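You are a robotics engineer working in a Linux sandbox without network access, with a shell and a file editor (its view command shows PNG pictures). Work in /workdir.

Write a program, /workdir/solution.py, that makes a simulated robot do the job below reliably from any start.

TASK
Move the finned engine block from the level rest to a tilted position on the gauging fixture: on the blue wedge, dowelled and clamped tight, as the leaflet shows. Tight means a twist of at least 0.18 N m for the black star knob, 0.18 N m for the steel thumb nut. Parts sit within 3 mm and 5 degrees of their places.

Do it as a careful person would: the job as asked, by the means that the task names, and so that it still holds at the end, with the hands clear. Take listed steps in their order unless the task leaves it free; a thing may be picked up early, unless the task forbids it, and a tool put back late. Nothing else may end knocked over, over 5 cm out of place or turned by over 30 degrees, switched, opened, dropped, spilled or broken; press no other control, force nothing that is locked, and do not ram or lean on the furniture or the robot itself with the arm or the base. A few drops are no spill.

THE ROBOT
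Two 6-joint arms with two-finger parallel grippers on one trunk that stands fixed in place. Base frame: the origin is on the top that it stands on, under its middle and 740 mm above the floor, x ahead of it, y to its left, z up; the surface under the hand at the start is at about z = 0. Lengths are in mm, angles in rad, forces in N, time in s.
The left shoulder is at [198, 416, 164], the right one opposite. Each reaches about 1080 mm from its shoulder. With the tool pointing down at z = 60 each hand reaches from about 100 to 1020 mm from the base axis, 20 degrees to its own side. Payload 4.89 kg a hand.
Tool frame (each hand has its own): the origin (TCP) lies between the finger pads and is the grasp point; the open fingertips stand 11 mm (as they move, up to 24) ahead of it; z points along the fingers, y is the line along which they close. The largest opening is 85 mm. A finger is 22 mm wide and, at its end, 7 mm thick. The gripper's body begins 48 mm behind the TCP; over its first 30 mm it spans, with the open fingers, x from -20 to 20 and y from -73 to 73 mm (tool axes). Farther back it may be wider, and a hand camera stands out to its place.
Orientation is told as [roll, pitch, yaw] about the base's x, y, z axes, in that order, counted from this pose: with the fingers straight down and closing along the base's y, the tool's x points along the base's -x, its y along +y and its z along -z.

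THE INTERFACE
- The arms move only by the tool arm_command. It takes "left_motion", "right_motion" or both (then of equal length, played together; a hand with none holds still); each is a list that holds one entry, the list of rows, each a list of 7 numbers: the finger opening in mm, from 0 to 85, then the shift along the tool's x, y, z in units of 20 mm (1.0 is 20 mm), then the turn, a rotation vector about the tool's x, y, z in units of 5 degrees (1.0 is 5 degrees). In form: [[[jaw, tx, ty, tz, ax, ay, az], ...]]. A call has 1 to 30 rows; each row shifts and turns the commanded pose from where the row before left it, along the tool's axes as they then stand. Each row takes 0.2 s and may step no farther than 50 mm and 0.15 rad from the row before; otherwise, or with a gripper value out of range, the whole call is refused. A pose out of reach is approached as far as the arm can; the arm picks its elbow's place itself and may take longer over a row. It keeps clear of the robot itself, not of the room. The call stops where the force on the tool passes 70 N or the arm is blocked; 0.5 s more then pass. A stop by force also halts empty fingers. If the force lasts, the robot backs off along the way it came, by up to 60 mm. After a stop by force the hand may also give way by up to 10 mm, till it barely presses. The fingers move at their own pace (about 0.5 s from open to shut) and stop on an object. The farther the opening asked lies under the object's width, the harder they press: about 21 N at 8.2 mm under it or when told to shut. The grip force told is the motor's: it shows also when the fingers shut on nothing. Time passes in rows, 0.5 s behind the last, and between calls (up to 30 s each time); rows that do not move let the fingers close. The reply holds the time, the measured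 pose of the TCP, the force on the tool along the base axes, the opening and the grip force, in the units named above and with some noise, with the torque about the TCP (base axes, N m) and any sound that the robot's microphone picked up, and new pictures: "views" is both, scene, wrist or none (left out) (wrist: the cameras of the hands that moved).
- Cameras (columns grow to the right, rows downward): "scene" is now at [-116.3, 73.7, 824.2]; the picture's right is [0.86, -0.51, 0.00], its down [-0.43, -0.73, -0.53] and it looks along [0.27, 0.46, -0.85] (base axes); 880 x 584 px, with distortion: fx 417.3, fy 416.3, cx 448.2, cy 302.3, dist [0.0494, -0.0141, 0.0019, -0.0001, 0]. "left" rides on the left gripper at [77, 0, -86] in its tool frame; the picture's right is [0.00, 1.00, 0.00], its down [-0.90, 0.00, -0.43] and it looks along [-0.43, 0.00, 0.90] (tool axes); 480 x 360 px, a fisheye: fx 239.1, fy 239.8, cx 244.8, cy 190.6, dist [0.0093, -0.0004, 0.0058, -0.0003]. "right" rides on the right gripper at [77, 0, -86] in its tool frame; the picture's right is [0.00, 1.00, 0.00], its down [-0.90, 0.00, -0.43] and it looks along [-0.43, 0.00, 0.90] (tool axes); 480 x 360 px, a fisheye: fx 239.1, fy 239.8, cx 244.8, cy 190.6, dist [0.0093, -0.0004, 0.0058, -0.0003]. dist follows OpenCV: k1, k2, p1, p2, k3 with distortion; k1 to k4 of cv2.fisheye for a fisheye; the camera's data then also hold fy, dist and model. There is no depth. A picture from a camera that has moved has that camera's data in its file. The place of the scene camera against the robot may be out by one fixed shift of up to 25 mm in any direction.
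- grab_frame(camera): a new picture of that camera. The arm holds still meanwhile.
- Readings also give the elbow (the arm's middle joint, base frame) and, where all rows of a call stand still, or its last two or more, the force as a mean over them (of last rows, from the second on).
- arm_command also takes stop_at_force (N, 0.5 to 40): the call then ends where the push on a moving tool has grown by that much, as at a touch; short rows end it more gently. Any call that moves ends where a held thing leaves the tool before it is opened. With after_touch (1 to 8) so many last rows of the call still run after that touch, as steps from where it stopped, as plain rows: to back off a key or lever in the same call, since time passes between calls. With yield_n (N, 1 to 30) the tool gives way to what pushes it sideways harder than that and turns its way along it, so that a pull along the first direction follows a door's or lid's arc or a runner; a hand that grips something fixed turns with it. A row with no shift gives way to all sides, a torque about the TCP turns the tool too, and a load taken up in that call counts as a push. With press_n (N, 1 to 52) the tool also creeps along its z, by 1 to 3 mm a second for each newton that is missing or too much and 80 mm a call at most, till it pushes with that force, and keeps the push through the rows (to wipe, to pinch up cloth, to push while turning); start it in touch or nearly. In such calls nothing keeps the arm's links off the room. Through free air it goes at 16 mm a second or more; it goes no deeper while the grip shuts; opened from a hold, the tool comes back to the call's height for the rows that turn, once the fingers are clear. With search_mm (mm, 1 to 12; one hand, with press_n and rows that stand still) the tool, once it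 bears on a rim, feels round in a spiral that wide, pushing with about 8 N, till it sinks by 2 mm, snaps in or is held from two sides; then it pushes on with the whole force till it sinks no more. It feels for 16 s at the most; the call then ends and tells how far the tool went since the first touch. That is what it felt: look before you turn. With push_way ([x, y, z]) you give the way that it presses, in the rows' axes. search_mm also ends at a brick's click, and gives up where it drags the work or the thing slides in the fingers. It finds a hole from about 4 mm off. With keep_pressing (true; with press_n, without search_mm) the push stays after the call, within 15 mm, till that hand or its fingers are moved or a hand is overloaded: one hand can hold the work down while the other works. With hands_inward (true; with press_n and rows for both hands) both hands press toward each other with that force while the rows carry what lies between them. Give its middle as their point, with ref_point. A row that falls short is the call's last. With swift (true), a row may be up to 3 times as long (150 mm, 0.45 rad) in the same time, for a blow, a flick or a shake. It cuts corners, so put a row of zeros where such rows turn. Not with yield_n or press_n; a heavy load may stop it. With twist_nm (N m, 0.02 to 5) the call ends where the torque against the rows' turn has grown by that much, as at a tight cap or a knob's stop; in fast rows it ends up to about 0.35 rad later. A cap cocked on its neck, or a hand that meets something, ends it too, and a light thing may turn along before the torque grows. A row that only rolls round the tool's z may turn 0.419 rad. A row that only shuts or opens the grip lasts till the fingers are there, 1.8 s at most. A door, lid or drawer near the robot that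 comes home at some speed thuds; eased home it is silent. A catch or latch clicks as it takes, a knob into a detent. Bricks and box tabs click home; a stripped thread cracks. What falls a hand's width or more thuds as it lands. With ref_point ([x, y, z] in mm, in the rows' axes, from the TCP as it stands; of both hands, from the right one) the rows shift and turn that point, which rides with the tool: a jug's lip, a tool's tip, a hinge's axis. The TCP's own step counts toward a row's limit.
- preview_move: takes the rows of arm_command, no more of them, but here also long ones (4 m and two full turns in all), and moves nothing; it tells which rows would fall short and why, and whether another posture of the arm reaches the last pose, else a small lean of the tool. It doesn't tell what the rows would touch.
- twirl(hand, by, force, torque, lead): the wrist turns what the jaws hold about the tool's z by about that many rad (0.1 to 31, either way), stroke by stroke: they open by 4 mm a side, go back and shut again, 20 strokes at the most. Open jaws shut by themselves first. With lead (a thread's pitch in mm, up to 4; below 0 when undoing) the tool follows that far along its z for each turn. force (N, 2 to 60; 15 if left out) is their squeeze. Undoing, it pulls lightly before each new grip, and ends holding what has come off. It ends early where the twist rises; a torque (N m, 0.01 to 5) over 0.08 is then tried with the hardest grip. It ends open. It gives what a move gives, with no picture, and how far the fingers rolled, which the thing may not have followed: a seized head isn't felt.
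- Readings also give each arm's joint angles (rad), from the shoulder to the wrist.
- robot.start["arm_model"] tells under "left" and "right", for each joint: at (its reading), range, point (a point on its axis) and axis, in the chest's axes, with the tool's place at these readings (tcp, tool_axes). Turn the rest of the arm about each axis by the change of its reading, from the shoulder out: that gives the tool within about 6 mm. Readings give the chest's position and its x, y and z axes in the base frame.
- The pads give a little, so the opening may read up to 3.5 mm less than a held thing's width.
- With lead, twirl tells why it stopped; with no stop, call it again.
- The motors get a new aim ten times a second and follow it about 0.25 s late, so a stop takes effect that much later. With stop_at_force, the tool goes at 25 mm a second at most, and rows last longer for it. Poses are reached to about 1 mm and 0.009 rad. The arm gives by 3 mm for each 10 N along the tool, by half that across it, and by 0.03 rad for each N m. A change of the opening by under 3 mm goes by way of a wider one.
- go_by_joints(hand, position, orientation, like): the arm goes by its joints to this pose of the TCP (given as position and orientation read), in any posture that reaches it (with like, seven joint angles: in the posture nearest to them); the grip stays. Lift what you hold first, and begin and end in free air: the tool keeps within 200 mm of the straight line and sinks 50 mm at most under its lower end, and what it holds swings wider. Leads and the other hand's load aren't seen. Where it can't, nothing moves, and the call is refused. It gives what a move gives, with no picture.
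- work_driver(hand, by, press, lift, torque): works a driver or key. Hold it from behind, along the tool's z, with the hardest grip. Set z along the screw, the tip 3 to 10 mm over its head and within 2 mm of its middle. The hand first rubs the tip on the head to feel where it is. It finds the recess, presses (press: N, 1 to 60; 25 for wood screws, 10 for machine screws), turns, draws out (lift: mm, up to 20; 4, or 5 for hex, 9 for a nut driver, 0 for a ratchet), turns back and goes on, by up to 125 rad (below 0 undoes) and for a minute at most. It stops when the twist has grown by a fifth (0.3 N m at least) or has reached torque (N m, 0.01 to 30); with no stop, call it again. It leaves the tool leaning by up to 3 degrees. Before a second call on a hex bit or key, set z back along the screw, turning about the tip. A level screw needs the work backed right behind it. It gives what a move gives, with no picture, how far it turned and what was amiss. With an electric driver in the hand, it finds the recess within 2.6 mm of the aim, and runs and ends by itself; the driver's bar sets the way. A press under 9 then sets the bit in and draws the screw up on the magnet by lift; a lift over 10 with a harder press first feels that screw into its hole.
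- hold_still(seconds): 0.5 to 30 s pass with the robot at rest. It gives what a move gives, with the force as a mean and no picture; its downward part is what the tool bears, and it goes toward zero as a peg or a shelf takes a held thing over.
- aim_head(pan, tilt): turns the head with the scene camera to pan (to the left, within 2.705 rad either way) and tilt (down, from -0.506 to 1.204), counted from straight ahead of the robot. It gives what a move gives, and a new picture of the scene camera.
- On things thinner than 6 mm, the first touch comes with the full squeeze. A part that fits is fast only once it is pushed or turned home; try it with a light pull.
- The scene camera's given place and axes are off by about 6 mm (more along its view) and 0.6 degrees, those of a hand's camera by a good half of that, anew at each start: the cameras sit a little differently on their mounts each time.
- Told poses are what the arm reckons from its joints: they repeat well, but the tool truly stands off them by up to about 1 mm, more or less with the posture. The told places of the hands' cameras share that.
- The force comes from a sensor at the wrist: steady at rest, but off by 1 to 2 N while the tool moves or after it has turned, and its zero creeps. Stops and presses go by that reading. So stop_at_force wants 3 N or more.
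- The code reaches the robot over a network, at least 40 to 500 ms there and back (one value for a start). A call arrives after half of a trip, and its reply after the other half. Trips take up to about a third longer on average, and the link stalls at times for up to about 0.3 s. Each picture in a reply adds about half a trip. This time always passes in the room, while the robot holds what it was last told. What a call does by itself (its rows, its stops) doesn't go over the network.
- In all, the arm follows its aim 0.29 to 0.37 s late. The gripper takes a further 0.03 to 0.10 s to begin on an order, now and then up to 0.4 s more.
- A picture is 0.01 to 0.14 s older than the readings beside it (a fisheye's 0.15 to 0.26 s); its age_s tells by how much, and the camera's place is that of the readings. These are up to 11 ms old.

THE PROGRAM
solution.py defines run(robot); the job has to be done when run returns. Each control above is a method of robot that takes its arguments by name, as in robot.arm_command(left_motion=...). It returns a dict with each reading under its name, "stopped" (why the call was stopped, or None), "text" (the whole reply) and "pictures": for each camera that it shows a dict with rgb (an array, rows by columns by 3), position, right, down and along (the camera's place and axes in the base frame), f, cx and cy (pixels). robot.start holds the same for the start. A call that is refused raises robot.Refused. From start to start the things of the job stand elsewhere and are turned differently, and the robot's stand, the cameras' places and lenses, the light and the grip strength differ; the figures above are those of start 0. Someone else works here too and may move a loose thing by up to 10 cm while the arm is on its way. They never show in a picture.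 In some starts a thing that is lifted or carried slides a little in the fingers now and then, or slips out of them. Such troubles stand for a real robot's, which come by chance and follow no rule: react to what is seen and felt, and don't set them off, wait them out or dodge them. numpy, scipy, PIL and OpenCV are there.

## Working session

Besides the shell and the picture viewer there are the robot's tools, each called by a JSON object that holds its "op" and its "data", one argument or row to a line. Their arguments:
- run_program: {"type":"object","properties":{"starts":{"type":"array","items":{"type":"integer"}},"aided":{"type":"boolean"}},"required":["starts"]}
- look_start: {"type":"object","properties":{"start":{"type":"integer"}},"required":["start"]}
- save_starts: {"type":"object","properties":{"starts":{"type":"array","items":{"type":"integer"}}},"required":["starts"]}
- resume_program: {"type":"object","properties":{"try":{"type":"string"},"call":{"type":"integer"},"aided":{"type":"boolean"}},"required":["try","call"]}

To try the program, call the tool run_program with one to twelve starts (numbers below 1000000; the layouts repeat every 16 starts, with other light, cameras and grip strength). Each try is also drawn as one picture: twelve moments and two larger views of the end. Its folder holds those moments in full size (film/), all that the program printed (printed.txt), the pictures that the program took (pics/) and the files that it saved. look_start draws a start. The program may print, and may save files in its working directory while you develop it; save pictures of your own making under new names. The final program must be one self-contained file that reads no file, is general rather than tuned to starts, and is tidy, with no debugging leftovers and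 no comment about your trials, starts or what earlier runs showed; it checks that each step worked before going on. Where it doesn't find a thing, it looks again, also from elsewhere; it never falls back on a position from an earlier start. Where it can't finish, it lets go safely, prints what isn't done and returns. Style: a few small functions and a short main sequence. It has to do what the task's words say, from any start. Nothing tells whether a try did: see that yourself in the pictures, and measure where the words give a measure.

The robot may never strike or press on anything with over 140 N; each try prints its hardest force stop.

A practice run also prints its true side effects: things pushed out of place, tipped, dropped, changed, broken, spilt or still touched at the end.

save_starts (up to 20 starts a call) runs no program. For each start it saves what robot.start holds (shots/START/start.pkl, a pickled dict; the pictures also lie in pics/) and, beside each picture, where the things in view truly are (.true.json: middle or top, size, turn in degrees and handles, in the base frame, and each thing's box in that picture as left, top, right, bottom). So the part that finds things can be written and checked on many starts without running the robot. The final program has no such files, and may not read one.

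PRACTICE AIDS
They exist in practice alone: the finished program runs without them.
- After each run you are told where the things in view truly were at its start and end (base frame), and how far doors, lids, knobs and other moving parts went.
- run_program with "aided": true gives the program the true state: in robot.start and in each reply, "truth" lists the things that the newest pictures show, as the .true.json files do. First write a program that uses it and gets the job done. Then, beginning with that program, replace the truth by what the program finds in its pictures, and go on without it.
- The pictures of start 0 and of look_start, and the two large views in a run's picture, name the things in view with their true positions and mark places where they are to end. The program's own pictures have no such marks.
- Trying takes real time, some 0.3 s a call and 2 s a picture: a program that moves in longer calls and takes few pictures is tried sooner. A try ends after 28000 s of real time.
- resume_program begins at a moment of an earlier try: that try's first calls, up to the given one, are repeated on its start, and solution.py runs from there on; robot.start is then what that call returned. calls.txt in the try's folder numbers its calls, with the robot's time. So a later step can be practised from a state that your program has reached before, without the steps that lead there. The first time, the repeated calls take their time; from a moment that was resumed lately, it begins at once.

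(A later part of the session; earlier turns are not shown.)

```bash
cd /workdir && cat build.sh && wc -l src/*.py && cat src/a_shapes.py src/b_arm.py
```

```text
#!/bin/bash
# build.sh            -> development build (logs, overlays)
# build.sh final      -> clean build;   build.sh extra.py -> development build + extra
cd /workdir
if [ "$1" = final ]; then cat src/*.py | grep -v '  #D$' > solution.py; else cat src/*.py exp/debug.py "$@" > solution.py; fi
python3 -m py_compile solution.py; wc -l solution.py
  234 src/a_shapes.py
  241 src/b_arm.py
  142 src/c_fit.py
   98 src/d_parts.py
  200 src/e_find.py
  139 src/f_bench.py
  314 src/g_skills.py
   75 src/h_main.py
 1443 total
"""Set the finned engine block up on the blue wedge of the gauging fixture.

Lengths are in mm and angles in degrees, but for joint angles (rad). Poses are 4 x 4 matrices.
"""
from dataclasses import dataclass, field

import cv2
import numpy as np
from numpy.linalg import inv, norm
from scipy.ndimage import distance_transform_edt, map_coordinates
from scipy.spatial.transform import Rotation

# ---------------------------------------------------------------- poses

EYE = np.eye(4)
DOWN = np.diag([-1.0, 1.0, -1.0, 1.0])
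UP = np.array([0.0, 0.0, 1.0])


class Trouble(Exception):
    """A step did not work."""


def frame(x=0, y=0, z=0, rx=0, ry=0, rz=0):
    """The pose with this shift and this rotation vector."""
    pose = np.eye(4)
    pose[:3, :3] = Rotation.from_rotvec([rx, ry, rz], degrees=True).as_matrix()
    pose[:3, 3] = x, y, z
    return pose


def numbers(pose):
    """The shift and rotation vector of a pose."""
    return np.r_[pose[:3, 3], Rotation.from_matrix(pose[:3, :3]).as_rotvec(degrees=True)]


def put(pose, points):
    return points @ pose[..., :3, :3].swapaxes(-1, -2) + pose[..., None, :3, 3]


def unit(vectors):
    return vectors / (norm(vectors, axis=-1, keepdims=True) + 1e-12)


def angle(a, b):
    return np.degrees(np.arccos(np.clip(unit(a) @ unit(b), -1, 1)))


def shifted(pose, shift):
    return frame(*shift) @ pose


def line(start, end, mm=20, degrees=6):
    """Evenly spaced poses from just after start up to end."""
    step = numbers(inv(start) @ end)
    count = int(max(norm(step[:3]) / mm, norm(step[3:]) / degrees)) + 1
    return np.array([start @ frame(*step * k / count) for k in range(1, count + 1)])


# ---------------------------------------------------------------- shapes

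def ring(radius, z, x=0, y=0, corners=20):
    turn = np.linspace(0, 2 * np.pi, corners, endpoint=False)
    radius = radius * 2 / (1 + np.cos(np.pi / corners))
    return np.c_[x + radius * np.cos(turn), y + radius * np.sin(turn), np.full(corners, z)]


def oblong(x0, x1, half, z, y=0):
    return np.array([[x0, y - half, z], [x1, y - half, z], [x1, y + half, z], [x0, y + half, z]], float)


class Shape:
    """Convex solids, and points on the edges that a camera sees of them."""

    def __init__(self):
        self.solids, self.corners = [], []
        self.edges = np.zeros((0, 14))

    def edge(self, a, b, normal, other, sharp):
        """Each row: a point, its tangent, the two faces' normals, whether it shows off the outline, and its weight."""
        count = max(1, round(norm(b - a) / 3))
        points = a + (b - a) * (np.arange(count)[:, None] + 0.5) / count
        rest = np.tile(np.r_[unit(b - a), normal, other, sharp, norm(b - a) / count / 3], (count, 1))
        self.edges = np.vstack([self.edges, np.c_[points, rest]])

    def mark(self, outline, at=EYE, facing=1):
        """A hole's rim or a label's border on a face that looks along z."""
        outline, normal = put(at, outline), facing * at[:3, 2]
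        for a, b in zip(outline, np.roll(outline, -1, 0)):
            self.edge(a, b, normal, normal, True)

    def solid(self, low, high, at=EYE, rims="ss", sides=True):
        """The solid between two anticlockwise outlines; each rim is sharp (s), rounded (r) or unseen (-)."""
        low, high = put(at, low), put(at, high)
        walls = unit(np.cross(np.roll(low, -1, 0) - low, high - low))
        lids = [sign * unit(np.cross(o[1] - o[0], o[2] - o[1])) for sign, o in ((-1, low), (1, high))]
        normals = np.vstack([walls, *lids])
        self.solids.append(np.c_[normals, -(normals * np.vstack([low, low[0], high[0]])).sum(1)])
        self.corners.append(np.vstack([low, high]))
        for i, wall in enumerate(walls):
            for outline, lid, rim in zip((low, high), lids, rims):
                if rim != "-":
                    self.edge(outline[i], outline[(i + 1) % len(low)], wall, lid, rim == "s")
            if sides:
                self.edge(low[i], high[i], wall, walls[i - 1], wall @ walls[i - 1] < 0.7)

    def box(self, x0, x1, half, z0, z1, **how):
        self.solid(oblong(x0, x1, half, z0), oblong(x0, x1, half, z1), **how)

    def drum(self, radius, z0, z1, x=0, y=0, **how):
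        self.solid(ring(radius, z0, x, y), ring(radius, z1, x, y), **how)

    def pin(self, radius, z0, z1, tip_radius, z2, x=0, at=EYE):
        self.drum(radius, z0, z1, x, at=at, rims="sr")
        self.solid(ring(radius, z1, x), ring(tip_radius, z2, x), at, rims="-s")

    def middle(self):
        corners = np.vstack(self.corners)
        return (corners.min(0) + corners.max(0)) / 2

    def balls(self, pose):
        points = put(pose, self.edges[::4, :3])
        return np.c_[points, np.ones(len(points))]

    def distance(self, points, within):
        """How far points are from the solids at least, told only up to `within`."""
        result = np.full(len(points), float(within))
        for planes, corners in zip(self.solids, self.corners):
            outside = norm(points - np.clip(points, corners.min(0), corners.max(0)), axis=1)
            near = outside < result
            gap = (points[near] @ planes[:, :3].T + planes[:, 3]).max(1)
            result[near] = np.minimum(result[near], np.maximum(gap, outside[near]))
        return result


PLATE_TOP, PAD_TOP, STUD_X, STUD_TOP = 16, 24, 160, 37
FACE = frame(70, 0, 44, ry=20)
DOWEL_X, LONG_STUD, BLOCK_TOP = 39, 99.5, 78


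def fixture_shape():
    """The origin is on the table under the TILT pin; x runs toward the stud."""
    shape = Shape()
    shape.box(-180, 220, 60, 0, PLATE_TOP - 1.5, rims="-r")
    shape.box(-178.5, 218.5, 58.5, 0, PLATE_TOP, rims="--", sides=False)
    shape.box(-155, -55, 28, PLATE_TOP, PAD_TOP)
    shape.pin(6, PLATE_TOP, 29.5, 3, 36)
    shape.pin(4, PLATE_TOP, STUD_TOP - 1, 3, STUD_TOP, STUD_X)
    for x in (-66, -144):
        shape.pin(6, PAD_TOP, 31.5, 3, 38, x)
    for x in (-166, 206):
        for y in (-46, 46):
            shape.mark(ring(8, PLATE_TOP + 1, x, y))
            shape.drum(6, PLATE_TOP, PLATE_TOP + 6, x, y, rims="--", sides=False)
    shape.mark(oblong(44.3, 95, 6.3, PLATE_TOP, -45.8))
    shape.mark(oblong(-127.7, -80.7, 6.3, PLATE_TOP, -45.8))
    return shape


def wedge_shape(face):
    """The origin is at the foot of the large hole; x runs toward the small one."""
    shape = Shape()
    shape.box(-12.5, 176, 28, 0, 8)
    shape.box(-54, 54, 28, -14, 0, at=face, rims="rs")
    shape.solid(oblong(16, 107, 28, 8), put(face, oblong(-53, 53, 28, -14)), rims="--", sides=False)
    shape.pin(4, 0, LONG_STUD - 1, 3, LONG_STUD, at=face)
    shape.mark(ring(6.4, 8))
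    shape.mark(ring(4.5, 8, STUD_X))
    for x in (-DOWEL_X, DOWEL_X):
        shape.mark(ring(6.3, 0, x), face)
    return shape


def block_shape():
    shape = Shape()
    quarter = np.radians(np.linspace(0, 90, 5))
    corner = np.c_[17.2 + 10.6 * np.cos(quarter), 17.2 + 10.6 * np.sin(quarter), 0 * quarter]
    fin = np.vstack([put(frame(rz=turn), corner) for turn in range(0, 360, 90)])
    shape.box(-50, 50, 28, 0, 10)
    shape.box(-27.5, 27.5, 24.5, 10, 36)
    shape.solid(fin + 39 * UP, fin + BLOCK_TOP * UP, rims="-s")
    shape.mark(ring(19.4, BLOCK_TOP))
    shape.mark(ring(19.4, 0), facing=-1)
    for side in (-1, 1):
        shape.mark(ring(6.4, 10, side * DOWEL_X))
        shape.mark(ring(6.4, 0, side * DOWEL_X), facing=-1)
        shape.mark(ring(7.6, 27), frame(z=23.5, rx=90 * side))
        for y in (-20.6, 20.6):
            shape.mark(ring(2.4, BLOCK_TOP, side * 20.6, y, 10))
    return shape


def collar_shape(boss, shoulder, radius, height, hole):
    """A bored round on a boss, as the thumb nut and the clamp disc are."""
    shape = Shape()
    shape.drum(boss, 0, shoulder, rims="s-")
    shape.drum(radius, shoulder, height)
    shape.mark(ring(hole, height))
    shape.mark(ring(hole, 0), facing=-1)
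    return shape


def knob_shape():
    shape = Shape()
    star = ring(1, 0, corners=24) * np.tile([16.6, 18, 20.1, 18], 6)[:, None]
    shape.drum(9.5, 0, 12, rims="s-")
    shape.solid(0.93 * star + 12 * UP, star + 22.2 * UP, rims="sr")
    shape.solid(star + 22.2 * UP, 0.88 * star + 25.4 * UP, rims="-s")
    shape.mark(ring(4, 0), facing=-1)
    return shape


def dowel_shape():
    shape = Shape()
    shape.drum(5.65, 3, 33, rims="rr")
    shape.solid(ring(5.65, 33), ring(4.5, 36), rims="-s")
    shape.solid(ring(4.5, 0), ring(5.65, 3), rims="s-")
    return shape


def holder_shape():
    shape = Shape()
    shape.box(-45, 45, 17, 0, 16)
    for x in (-23, 23):
        shape.mark(ring(6.4, 16, x))
    return shape


def leaflet_shape():
    shape = Shape()
    shape.solid(oblong(-96, 96, 210, 0), oblong(43, 47, 210, 265))
    return shape


# ---------------------------------------------------------------- the arm's geometry

SHOULDER = np.array([60.0, 420.0, 164.0])
UPPER_ARM, FOREARM, WRIST_SIDE, WRIST_AHEAD, WRIST_TO_TCP = 425.0, 392.2, 133.8, 100.0, 242.1
JOINT_LOW = np.array([-2.6, -0.85, 0.38, 0.0, 0.35, -2.95])
JOINT_HIGH = np.array([2.0, 1.5, 2.74, 4.0, 2.8, 2.95])
FOLDED = np.array([-0.55, 1.3, 0.75, np.pi / 2])
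PARKED = np.r_[1, FOLDED, 0]
MIRROR = np.diag([1.0, -1.0, 1.0, 1.0])
HEAD_POLE = (np.array([[-60.0, 0, 0]]), np.array([[-60.0, 0, 900]]), 52)
HAND_HULL = np.array([[0, y, -7, 28] for y in (-42, 0, 42)] + [[0, y, -50, 24] for y in (-66, -22, 22, 66)]
                     + [[74, 0, -107, 36], [37, 0, -107, 36], [-35, 0, -97, 30], [0, 0, -91, 65], [0, 0, -142, 65]], float)


def dot(a, b):
    return (a * b).sum(-1, keepdims=True)


def arm_plane(swing):
    """The level unit vectors along the arm and toward the side that its links are set off to."""
    ahead = np.concatenate([np.cos(swing), -np.sin(swing), 0 * swing], -1)
    return ahead, np.cross(ahead, UP)


def joints_for(tcp):
    """The left arm's six joint angles for an array of poses; nan where out of reach."""
    x, z = tcp[..., :3, 0], tcp[..., :3, 2]
    wrist = tcp[..., :3, 3] - WRIST_TO_TCP * z - SHOULDER
    with np.errstate(invalid="ignore"):
        offset = np.arcsin(WRIST_SIDE / norm(wrist[..., :2], axis=-1, keepdims=True))
        swing = -np.arctan2(wrist[..., 1:2], wrist[..., :1]) - offset
        ahead, side = arm_plane(swing)
        pitch = np.arctan2(-dot(z, ahead), -z[..., 2:])
        link = np.cos(pitch) * ahead - np.sin(pitch) * UP
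        out, high = dot(wrist - WRIST_AHEAD * link, ahead), dot(wrist - WRIST_AHEAD * link, UP)
        elbow = np.arccos((out ** 2 + high ** 2 - UPPER_ARM ** 2 - FOREARM ** 2) / (2 * UPPER_ARM * FOREARM))
        lift = np.arctan2(out, high) - np.arctan2(FOREARM * np.sin(elbow), UPPER_ARM + FOREARM * np.cos(elbow))
        roll = np.arctan2(dot(np.cross(link, x), z), -dot(link, x))
        return np.concatenate([swing, lift, elbow, lift + elbow - pitch, np.arccos(dot(z, side)), roll], -1)


def skeleton(joints):
    """The TCP poses for an array of joint angles, with the sideways axis, the elbow and the first wrist joint."""
    swing, lift, bend, tip, tilt, roll = np.split(joints, 6, -1)
    ahead, side = arm_plane(swing)
    elbow = SHOULDER + UPPER_ARM * (np.sin(lift) * ahead + np.cos(lift) * UP)
    wrist = elbow + FOREARM * (np.sin(lift + bend) * ahead + np.cos(lift + bend) * UP)
    link = np.cos(lift + bend - tip) * ahead - np.sin(lift + bend - tip) * UP
    z = np.sin(tilt) * np.cross(link, side) + np.cos(tilt) * side
    x = np.sin(roll) * np.cross(z, link) - np.cos(roll) * link
    tcp = np.tile(EYE, (len(joints), 1, 1))
    place = wrist + WRIST_SIDE * side + WRIST_AHEAD * link + WRIST_TO_TCP * z
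    tcp[:, :3] = np.stack([x, np.cross(z, x), z, place], -1)
    return tcp, side, elbow, wrist


def fingertip(opening):
    """How far the fingertips stand ahead of the TCP."""
    return np.sqrt(57.15 ** 2 - (opening / 2 - 4.9) ** 2) - 32.5


def hand_balls(opening):
    """Balls (x, y, z, radius) that fill the gripper and its camera."""
    tip, half = fingertip(opening), opening / 2
    finger = [[x, half + 3.5, tip - back, 3.6] for x in (-7.8, 0, 7.8) for back in (3.3, 10, 17, 24, 31)]
    finger += [[x, half + 8, tip - back, 5] for x in (-5, 5) for back in (10, 19, 28)]
    for x in (-9, 9):
        finger += [[x, half + 10, tip - 44, 11], [x, half + 22, tip - 45, 9], [x, half + 23, tip - 57, 12],
                   [x, half / 2 + 41, tip / 2 - 60, 12], [x, half / 3 + 51, -65, 9], [0, 30, -75, 22]]
    body = [[0, 0, -68, 20], [0, 0, -105, 40], [0, 0, -140, 42], [0, 0, -190, 45], [0, 0, -242, 58],
            [80, 0, -96, 24], [50, 0, -112, 18], [-38, 0, -96, 15]]
    box = [[-48, y, z, 6] for y in (-11, 0, 11) for z in (-84, -93, -102, -111)]
    return np.vstack([finger, np.array(finger) * [1, -1, 1, 1], body, box])


def carried(tcp, balls):
    """Balls given in the tool's frame, at each of an array of poses."""
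    return np.dstack([put(tcp, balls[:, :3]), np.tile(balls[:, 3], (len(tcp), 1))])


def strung(start, end, radius, count):
    """Balls along a link, at each of an array of poses."""
    centres = np.linspace(start, end, count, axis=1)
    return np.dstack([centres, np.full(centres.shape[:2], radius)])


def links(joints):
    """The arm's links as (start, end, radius), from its foot to its hand, for an array of joint angles."""
    tcp, side, elbow, wrist = skeleton(joints)
    shoulder, hand = SHOULDER + 0 * side, put(tcp, np.array([[0, 0, -WRIST_TO_TCP], [20, 0, -50]]))
    return [(shoulder * [1, 1, 0], shoulder + 17 * UP, 75), (shoulder, shoulder + 158 * side, 60),
            (shoulder + 138 * side, elbow + 138 * side, 52), (elbow, wrist, 50),
            (wrist, wrist + WRIST_SIDE * side, 58), (hand[:, 0], hand[:, 1], 85)]


def link_gap(balls, obstacles):
    """The least distance of the balls from the links, at each pose."""
    gaps = []
    for start, end, radius in obstacles:
        along, away = (end - start)[:, None], balls[..., :3] - start[:, None]
        nearest = along * np.clip(dot(away, along) / dot(along, along), 0, 1)
        gaps.append((norm(away - nearest, axis=-1) - balls[..., 3] - radius).min(1))
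    return np.min(gaps, 0)


def room_gap(balls, things):
    """The least distance of the balls from the things, at each pose."""
    centres, radii = balls[..., :3].reshape(-1, 3), balls[..., 3].ravel()
    gaps = np.full(len(radii), 25.0)
    for shape, pose in things:
        gaps = np.minimum(gaps, shape.distance(put(inv(pose), centres), 90) - radii)
    return gaps.reshape(balls.shape[:2]).min(1)


def joint_path(stations):
    """Poses, half a row apart, along straight lines in joint space through the stations."""
    path = []
    for start, end in zip(stations, stations[1:]):
        coarse = skeleton(np.linspace(start, end, 9))[0]
        steps = np.array([numbers(inv(a) @ b) for a, b in zip(coarse, coarse[1:])])
        count = int(8 * max(norm(steps[:, :3], axis=1).max() / 35, norm(steps[:, 3:], axis=1).max() / 7.5)) + 1
        path.append(skeleton(np.linspace(start, end, 2 * count + 1)[1:])[0])
    return np.concatenate(path)


def detours(start, goal):
    """Lists of joint angles to go by way of, from the most direct to the most roundabout."""
    yield []
    raised = [[frame(z=max(0, height - end[2, 3])) @ end for end in (start, goal)] for height in (80, 130, 180, 240, 320)]
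    for ends in raised:
        outward = [frame(*90 * unit((end[:3, 3] - SHOULDER) * [1, 1, 0])) @ end for end in ends]
        high, far = joints_for(np.array(ends)), joints_for(np.array(outward))
        yield from (high, far, [high[0], *far, high[1]])
    for high in joints_for(np.array(raised)):
        yield [high[0], *(np.r_[end[0], FOLDED, end[5]] for end in high), high[1]]


# ---------------------------------------------------------------- moving

class Hand:
    """One of the robot's arms, with its latest readings. The right one is reckoned as the left one's mirror image."""

    def __init__(self, robot, side):
        self.robot, self.side, self.jaw, self.other = robot, side, 85.0, None
        self.flip = EYE if side == "left" else MIRROR
        self.read(robot.start)

    def read(self, reply):
        self.reply, self.stopped = reply, reply.get("stopped")
        self.tcp = frame(*reply[self.side + "_position"])
        self.tcp[:3, :3] = Rotation.from_euler("xyz", reply[self.side + "_orientation"]).as_matrix() @ DOWN[:3, :3]
        self.opening = reply[self.side + "_opening"]

    def joints(self):
        return np.delete(self.reply[self.side + "_joint angles"], 2)

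    def mirrored(self, poses):
        return self.flip @ poses @ self.flip

    def balls(self):
        """Balls that fill the arm as it stands, from its foot to its forearm."""
        return np.vstack([strung(*link, 8)[0] for link in links(self.joints()[None])[:4]]) * np.diag(self.flip)

    def leeway(self, poses, opening, things, load=None):
        """The room to spare at each of an array of poses; negative where a pose can't be taken."""
        joints = joints_for(self.mirrored(poses))
        good = ((joints > JOINT_LOW) & (joints < JOINT_HIGH)).all(1)
        result = np.full(len(poses), -99.0)
        if not good.any():
            return result
        own, tcp, flip = links(joints[good]), poses[good], np.diag(self.flip)
        hand, hull = carried(tcp, hand_balls(opening)), carried(tcp, HAND_HULL)
        if load is not None:
            hand, hull = (np.hstack([balls, carried(tcp, load)]) for balls in (hand, hull))
        arm = np.hstack([strung(*link, count) for link, count in zip(own[1:5], (4, 8, 7, 3))]) * flip
        other = [(a * [1, -1, 1], b * [1, -1, 1], radius) for a, b, radius in links(self.other.joints()[None])]
        result[good] = np.min([link_gap(np.hstack([hull * flip, strung(*own[4][:2], 66, 3)[:, :2]]), own[:3]) - 10,
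                               link_gap(np.hstack([hull, arm]) * flip, [*other, HEAD_POLE]) - 10,
                               room_gap(hand, things), room_gap(arm, things) - 4,
                               np.where((hand[..., 2] - hand[..., 3]).min(1) > 1.5, 25, -1)], 0)
        return result

    def route(self, goal, things, load=None):
        """A way to the pose that keeps well clear, else one no tighter than its ends; None if there is none."""
        ends, ways = np.array([self.tcp, goal]), []
        given = self.leeway(ends, self.opening, things, load) - 2
        first, last = joints_for(self.mirrored(ends))
        for detour in detours(*self.mirrored(ends)):
            stations = np.array([first, *detour, last])
            if np.isfinite(stations).all():
                path = self.mirrored(joint_path(stations))
                room = self.leeway(path, self.opening, things, load)
                wanted = (given + 0.15 * norm(path[:, None, :3, 3] - ends[:, :3, 3], axis=2)).min(1).clip(-6, 15)
                if (room > wanted).all():
                    return path[1::2]
                if room.min() > max(given.min(), -6):
                    ways.append(((wanted - room).max(), path[1::2]))
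        return min(ways, key=lambda way: way[0])[1] if ways else None

    def play(self, poses, jaws=None, start=None, **options):
        """Go through the poses, one row each; tells whether nothing stopped the hand."""
        steps = [numbers(inv(a) @ b) for a, b in zip([self.tcp if start is None else start, *poses], poses)]
        rows = [[float(jaw), *(step[:3] / 20).tolist(), *(step[3:] / 5).tolist()]
                for jaw, step in zip(jaws or [self.jaw] * len(steps), steps)]
        for first in range(0, len(rows), 30):
            self.read(self.robot.arm_command(**{self.side + "_motion": [rows[first:first + 30]]}, **options))
            if self.stopped:
                return False
        return True

    def slide(self, goal, mm=20, degrees=6, **options):
        return self.play(line(self.tcp, goal, mm, degrees), **options)

    def press(self, up, force, **options):
        """Push against `up` for a moment."""
        self.play([self.tcp] * 3, press_n=force, push_way=(-up @ self.tcp[:3, :3]).tolist(), **options)

    def twist(self, seat):
        """The torque (N m) that the tool meets about the seat's z."""
        lever = (self.tcp - seat)[:3, 3] / 1000
        return (self.reply[self.side + "_moment"] + np.cross(lever, self.reply[self.side + "_ft_force"])) @ seat[:3, 2]

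    def holds(self):
        return self.jaw == 0 and self.opening > 3

    def fold(self):
        """Fold the arm up from a free place; this also brings an elbow that hangs down to the top."""
        for _ in range(4):
            if abs(self.joints() - PARKED).max() < 0.1:
                return
            self.play(self.mirrored(joint_path([self.joints(), PARKED]))[1::2])
        raise Trouble(f"the {self.side} arm does not fold up")

    def set_jaw(self, opening):
        self.jaw = float(np.clip(opening, 0, 85))
        self.play([self.tcp])

    def snap(self):
        return self.robot.grab_frame(camera=self.side)["pictures"][self.side]
```

```bash
cd /workdir && cat src/c_fit.py src/d_parts.py
```

```text
# ---------------------------------------------------------------- measuring in pictures

class View:
    """A picture of the hand camera. `mount` is the camera's pose on the tool: first as told, later as measured."""

    mount = None

    def __init__(self, picture, tcp, opening, arms):
        self.picture, self.tcp = picture, tcp
        self.opening = opening  #D
        told = frame(*picture["position"])
        told[:3, :3] = Rotation.from_matrix(np.transpose([picture[k] for k in ("right", "down", "along")])).as_matrix()
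        self.told_mount = inv(tcp) @ told
        if View.mount is None:
            View.mount = self.told_mount
        self.image = np.log(cv2.GaussianBlur(picture["rgb"].astype(np.float32), (0, 0), 0.6) + 25)
        slope = (cv2.Sobel(self.image, -1, 1, 0) + 1j * cv2.Sobel(self.image, -1, 0, 1)) / 8
        grain = (slope ** 2).sum(2) / ((abs(slope) ** 2).sum(2) + 0.05 ** 2)
        self.grain = cv2.GaussianBlur(grain.real, (0, 0), 1) + 1j * cv2.GaussianBlur(grain.imag, (0, 0), 1)
        self.tint = cv2.blur(self.image[..., ::2] - self.image[..., 1:2], (3, 3))
        self.free = np.zeros(self.image.shape[:2], np.uint8)
        cv2.circle(self.free, (round(picture["cx"]), round(picture["cy"])), 262, 1, -1)
        for piece in finger_pieces(opening):
            cv2.fillConvexPoly(self.free, cv2.convexHull(self.project(put(tcp, piece)).round().astype(np.int32)), 0)
        for *centre, radius in arms:
            ray = np.array(centre) - told[:3, 3]
            if angle(ray, told[:3, 2]) < 75 and norm(ray) > 1.2 * radius:
                pixel = self.project(np.array([centre]))[0].round().astype(int)
                cv2.circle(self.free, pixel, int(1.1 * picture["f"] * np.arcsin(radius / norm(ray))), 0, -1)
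        self.free = cv2.erode(self.free, np.ones((5, 5), np.uint8), borderValue=0)

    def camera(self):
        return self.tcp @ self.mount

    def project(self, points, nudge=EYE):
        x, y, z = put(inv(self.camera() @ nudge).astype(points.dtype), points).T
        radius, lens = np.hypot(x, y) + 1e-6, self.picture
        slant = np.minimum(np.arctan2(radius, z), 1.5)
        scale = slant * np.polyval(np.float32([*lens["dist"][::-1], 1]), slant ** 2) / radius
        return np.c_[lens["f"] * scale * x + lens["cx"], lens["fy"] * scale * y + lens["cy"]]

    def outline(self, shape, pose, others=()):
        """The shape's edge points that are in view, their pixels, the edges' normals there, and their weights."""
        eye = self.camera()[:3, 3]
        rays = put(inv(pose), eye[None]) - shape.edges[:, :3]
        one, two = (dot(rays, shape.edges[:, k:k + 3])[:, 0] > 0 for k in (6, 9))
        edges = shape.edges[np.where(shape.edges[:, 12] > 0, one | two, one != two)]
        points = put(pose, edges[:, :3])
        pixels, onward = np.split(self.project(np.vstack([points, put(pose, edges[:, :3] + 0.05 * edges[:, 3:6])])), 2)
        seen = (sample(self.free, pixels) > 0) & ~hidden(points, eye, [(shape, pose), *others])
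        return edges[seen, :3], pixels[seen], unit(onward - pixels)[seen, ::-1] * [1, -1], edges[seen, 13]


def sample(image, pixels):
    """The picture's values at an array of (column, row)."""
    column, row = (np.clip(pixels[..., k] + 0.5, 0, image.shape[1 - k] - 1).astype(int) for k in (0, 1))
    return image[row, column]


def finger_pieces(opening):
    """Clouds of points whose hulls cover the fingers and the palm in the hand camera's picture."""
    tip, half = fingertip(opening), opening / 2
    pad = [(11, half, tip), (11, half + 8, tip), (11, half, tip - 38), (8, half + 15, tip - 22), (8, half + 15, tip - 38)]
    knuckle = [(20, half + 1, tip - 37), (20, half + 30, tip - 41), (20, 5, -62), (20, 22, -62)]
    link = [(14, half + 12, tip - 41), (14, half + 34, tip - 43), (14, half / 2 + 58, -58), (14, half / 2 + 50, -75), (14, 22, -70)]
    palm = [(22, -40, -55), (22, 40, -55), (22, 40, -90), (22, -40, -90)]
    return [np.vstack([np.array(piece) * [1, side, 1], np.array(piece) * [-1, side, 1]])
            for piece in (pad, knuckle, link, palm) for side in (-1, 1)]


def hidden(points, eye, things):
    """Which points lie behind one of the things, seen from the eye."""
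    result = np.zeros(len(points), bool)
    for shape, pose in things:
        local = put(inv(pose), np.vstack([points, eye]))
        for planes in shape.solids:
            side = local @ planes[:, :3].T + planes[:, 3] + 0.3
            near, far = side[:-1], side[-1]
            crossing = near / (near - far + 1e-9)
            enters = np.where(near > 0, np.where(far > 0, 2, crossing), 0).max(1)
            leaves = np.where((near <= 0) & (far > 0), crossing, 1).min(1)
            result |= enters < leaves
    return result


def centre(shape, pose):
    return put(pose, shape.middle()[None])[0]


def match_edges(view, shape, pose, others, reach):
    """The shape's edge points in view, the picture's edges next to them, their normals, strengths and weights."""
    points, pixels, normals, weights = view.outline(shape, pose, others)
    if not len(points):
        return points, pixels, normals, weights, weights
    tangents = normals[:, ::-1] * [-1, 1]
    offsets = np.arange(-reach - 1, reach + 1.01, 0.5)
    across = pixels[:, None] + offsets[:, None] * normals[:, None]
    profile = sum(cv2.remap(view.image, np.float32(across + k * tangents[:, None]), None, cv2.INTER_CUBIC) for k in (-1, 0, 1))
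    slope = norm(profile[:, 2:] - profile[:, :-2], axis=2) / 3
    before, middle, after = slope[:, :-2], slope[:, 1:-1], slope[:, 2:]
    peaks = middle * (middle >= before) * (middle >= after)
    best = np.arange(len(points)), (np.sqrt(peaks) * np.exp(-0.5 * (offsets[2:-2] / reach) ** 2)).argmax(1)
    bend = np.minimum(before[best] - 2 * middle[best] + after[best], -1e-6)
    shift = offsets[2:-2][best[1]] + np.clip(0.25 * (before[best] - after[best]) / bend, -0.5, 0.5)
    return points, pixels + shift[:, None] * normals, normals, weights * np.clip(peaks[best] / 0.07 - 0.25, 0, 1), weights


def fit(shape, pose, views, spread, others=(), pivot=None, reaches=(6, 4, 3, 2, 1.5), calibrate=False):
    """Fit a shape's edges to the pictures; returns the pose and the share of its edges that were found there.

    `spread` tells how far it may be out along and about the axes of `pivot` (the base's, at its middle). Blur may
    make it look a little wider or narrower than it is. With `calibrate`, the camera's mount is fitted too.
    """
    middle = shape.middle()
    pivot = frame(*centre(shape, pose)) if pivot is None else pivot
    scale = np.r_[spread, 0.4, (6, 6, 6, 0.5, 0.5, 0.5) if calibrate else ()]
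    guess = np.zeros(len(scale))

    def placed(guess):
        values = guess * scale
        return pivot @ frame(*values[:6]) @ inv(pivot) @ pose, values[6], frame(*values[7:])

    def misses(guess):
        moved, growth, nudge = placed(guess)
        return np.concatenate([
            dot(view.project(put(moved, points + growth * unit(points - middle) * [1, 1, 0]), nudge) - found, normals)[:, 0]
            for view, (points, found, normals, *_) in zip(views, matches)])

    for reach in reaches:
        matches = [match_edges(view, shape, placed(guess)[0], others, reach) for view in views]
        strength, miss = np.concatenate([match[3] for match in matches]), misses(guess)
        slopes = np.transpose([(misses(guess + 1e-3 * one) - miss) / 1e-3 for one in np.eye(len(guess))])
        step = 0 * guess
        for tolerance in np.geomspace(reach, reach / 4, 8):
            weight = strength / (1 + ((miss + slopes @ step) / tolerance) ** 2) ** 2
            step = -np.linalg.solve(slopes.T * weight @ slopes + np.eye(len(guess)), slopes.T * weight @ miss + guess)
        guess = guess + step
        if calibrate:
            View.mount, guess[7:] = View.mount @ placed(guess)[2], 0
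    return placed(guess)[0], strength @ (abs(misses(guess)) < 0.8) / max(sum(match[4].sum() for match in matches), 8)


# ---------------------------------------------------------------- the parts and their grips

GREY, BRASS, BLUE, RED = range(4)
ROUND = [frame(rz=turn) for turn in range(0, 360, 15)]
HALF_TURN = [EYE, frame(rz=180)]
LEANS = (0, 10, -10, 20, -20, 30, -30, 40, -40, 50, -50)


@dataclass(eq=False)
class Kind:
    """A sort of thing.

    It covers a circle `core` wide however it lies. `rests` are its ways to lie on a level surface, upright first;
    `turns` leave it the same and `spins` are the yaws at which it looks different. `width` lies between
    the fingers, `sink` is how far it slides onto its seat, and `thread` how far it is then screwed down,
    with the fingertips `finger_height` over the seat.
    """
    name: str
    shape: Shape
    colour: int = GREY
    core: float = 40
    rests: tuple = (EYE,)
    turns: tuple = (EYE,)
    spins: tuple = (0,)
    width: float = 0
    sink: float = 0
    thread: float = 0
    finger_height: float = 0
    grips: list = field(default_factory=list)

    def settle(self, guesses, views, others):
        """The pose that best fits the pictures, and its share; one that keeps a guess's slope is preferred."""
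        guesses = [guess @ frame(rz=spin) for guess in guesses for spin in (self.spins if self.thread else [0])]
        level = [fit(self.shape, guess, views, (4, 4, 0.7, 0.1, 0.1, 8), others) for guess in guesses]
        loose = [fit(self.shape, pose, views, (4, 4, 4, 6, 6, 6), others) for pose, _ in level]
        return max(level + [(pose, share - 0.12) for pose, share in loose], key=lambda one: one[1])

    def add_grips(self, axis, low, reach, leans=LEANS, cost=0):
        """Add (cost, tool pose) for grips that close along the y of `axis` and lean about it.

        The pads end `low` up its z and reach at most `reach` across it.
        """
        for lean in leans:
            half = 11 * np.sqrt(2) * np.sin(np.radians(45 + abs(lean)))
            pad = axis @ frame(np.sign(lean) * max(0, half - reach), 0, low + half, ry=lean)
            self.grips.append((cost + (lean / 18) ** 2 + (lean < 0), pad @ DOWN @ frame(z=11 - fingertip(self.width))))


@dataclass(eq=False)
class Part:
    """A thing, with its pose in the base frame and, while it is `held`, in the tool's; `seat` is in its support's."""
    kind: Kind
    support: "Part" = None
    seat: np.ndarray = None
    pose: np.ndarray = None
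    held: np.ndarray = None
    guesses: list = field(default_factory=list)
    fitted: bool = False


def resting(shape, **turn):
    """The pose in which a shape, so turned, stands on the plane with its middle over the origin."""
    pose = frame(**turn) @ frame(*-shape.middle())
    return frame(z=-put(pose, np.vstack(shape.corners))[:, 2].min()) @ pose


def round_kind(name, shape, tilt=90, **facts):
    return Kind(name, shape, rests=(EYE, resting(shape, ry=tilt), resting(shape, ry=180)), turns=ROUND, **facts)


FIXTURE = Kind("fixture", fixture_shape())
LEAFLET = Kind("leaflet", leaflet_shape())
HOLDER = Kind("dowel holder", holder_shape(), core=20, spins=range(0, 180, 6))
RED_WEDGE = Kind("red wedge", wedge_shape(frame(70, 0, 36, ry=10)), RED, rests=(frame(-82),), spins=range(0, 360, 4))
WEDGE = Kind("blue wedge", wedge_shape(FACE), BLUE, rests=(frame(-82),), spins=range(0, 360, 4), width=8, sink=21)
NUT = round_kind("thumb nut", collar_shape(9, 5.6, 13.9, 18, 4.15), core=10, width=29, sink=13, thread=8, finger_height=4)
DISC = round_kind("clamp disc", collar_shape(18.5, 6.4, 24.6, 15, 4.35), colour=BRASS, core=10, width=49.5, sink=26.5)
KNOB = round_kind("star knob", knob_shape(), 53.4, core=16, spins=(0, 20, 40), width=37, sink=11.5, thread=8, finger_height=13)
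KNOB.turns = ROUND[::4]
DOWEL = round_kind("dowel", dowel_shape(), core=4, width=12, sink=12)
DOWEL.rests, DOWEL.turns = DOWEL.rests[:2], ROUND + [frame(z=36, rx=180) @ turn for turn in ROUND]
BLOCK = Kind("engine block", block_shape(), turns=HALF_TURN, spins=range(0, 180, 6), width=55.6, sink=LONG_STUD)
BLOCK.rests = [resting(BLOCK.shape, **turn) for turn in ({}, {"rx": 90}, {"ry": 72}, {"rx": 180})]
PLAINEST = [WEDGE, RED_WEDGE, DISC, BLOCK, HOLDER, NUT, KNOB, DOWEL]

for quarter in (90, -90):
    WEDGE.add_grips(FACE @ frame(rz=quarter), 51, 16, (20, -20, 30, -30))
for quarter in (0, 90):
    BLOCK.add_grips(frame(rz=quarter), 42, 16, LEANS + (60, -60, 70, -70, 90, -90))
    BLOCK.add_grips(frame(z=BLOCK_TOP, rx=180) @ frame(rz=quarter), 8, 16, (40, -40, 50, -50), cost=5)
for round_part, low, top in ((NUT, 5.5, 18), (DISC, 7, 15), (KNOB, 11, 25.4)):
    round_part.add_grips(frame(rz=90), low, 12)
    round_part.add_grips(frame(z=top, rx=180) @ frame(rz=90), 2.5, 12, (40, -40, 50, -50), cost=5)
KNOB.add_grips(EYE, 11, 12, cost=3)
DOWEL.add_grips(EYE, 21, 16)
DOWEL.add_grips(EYE, 14, 3.5, (50, -50, 60, -60, 70, -70, 90, -90))
```

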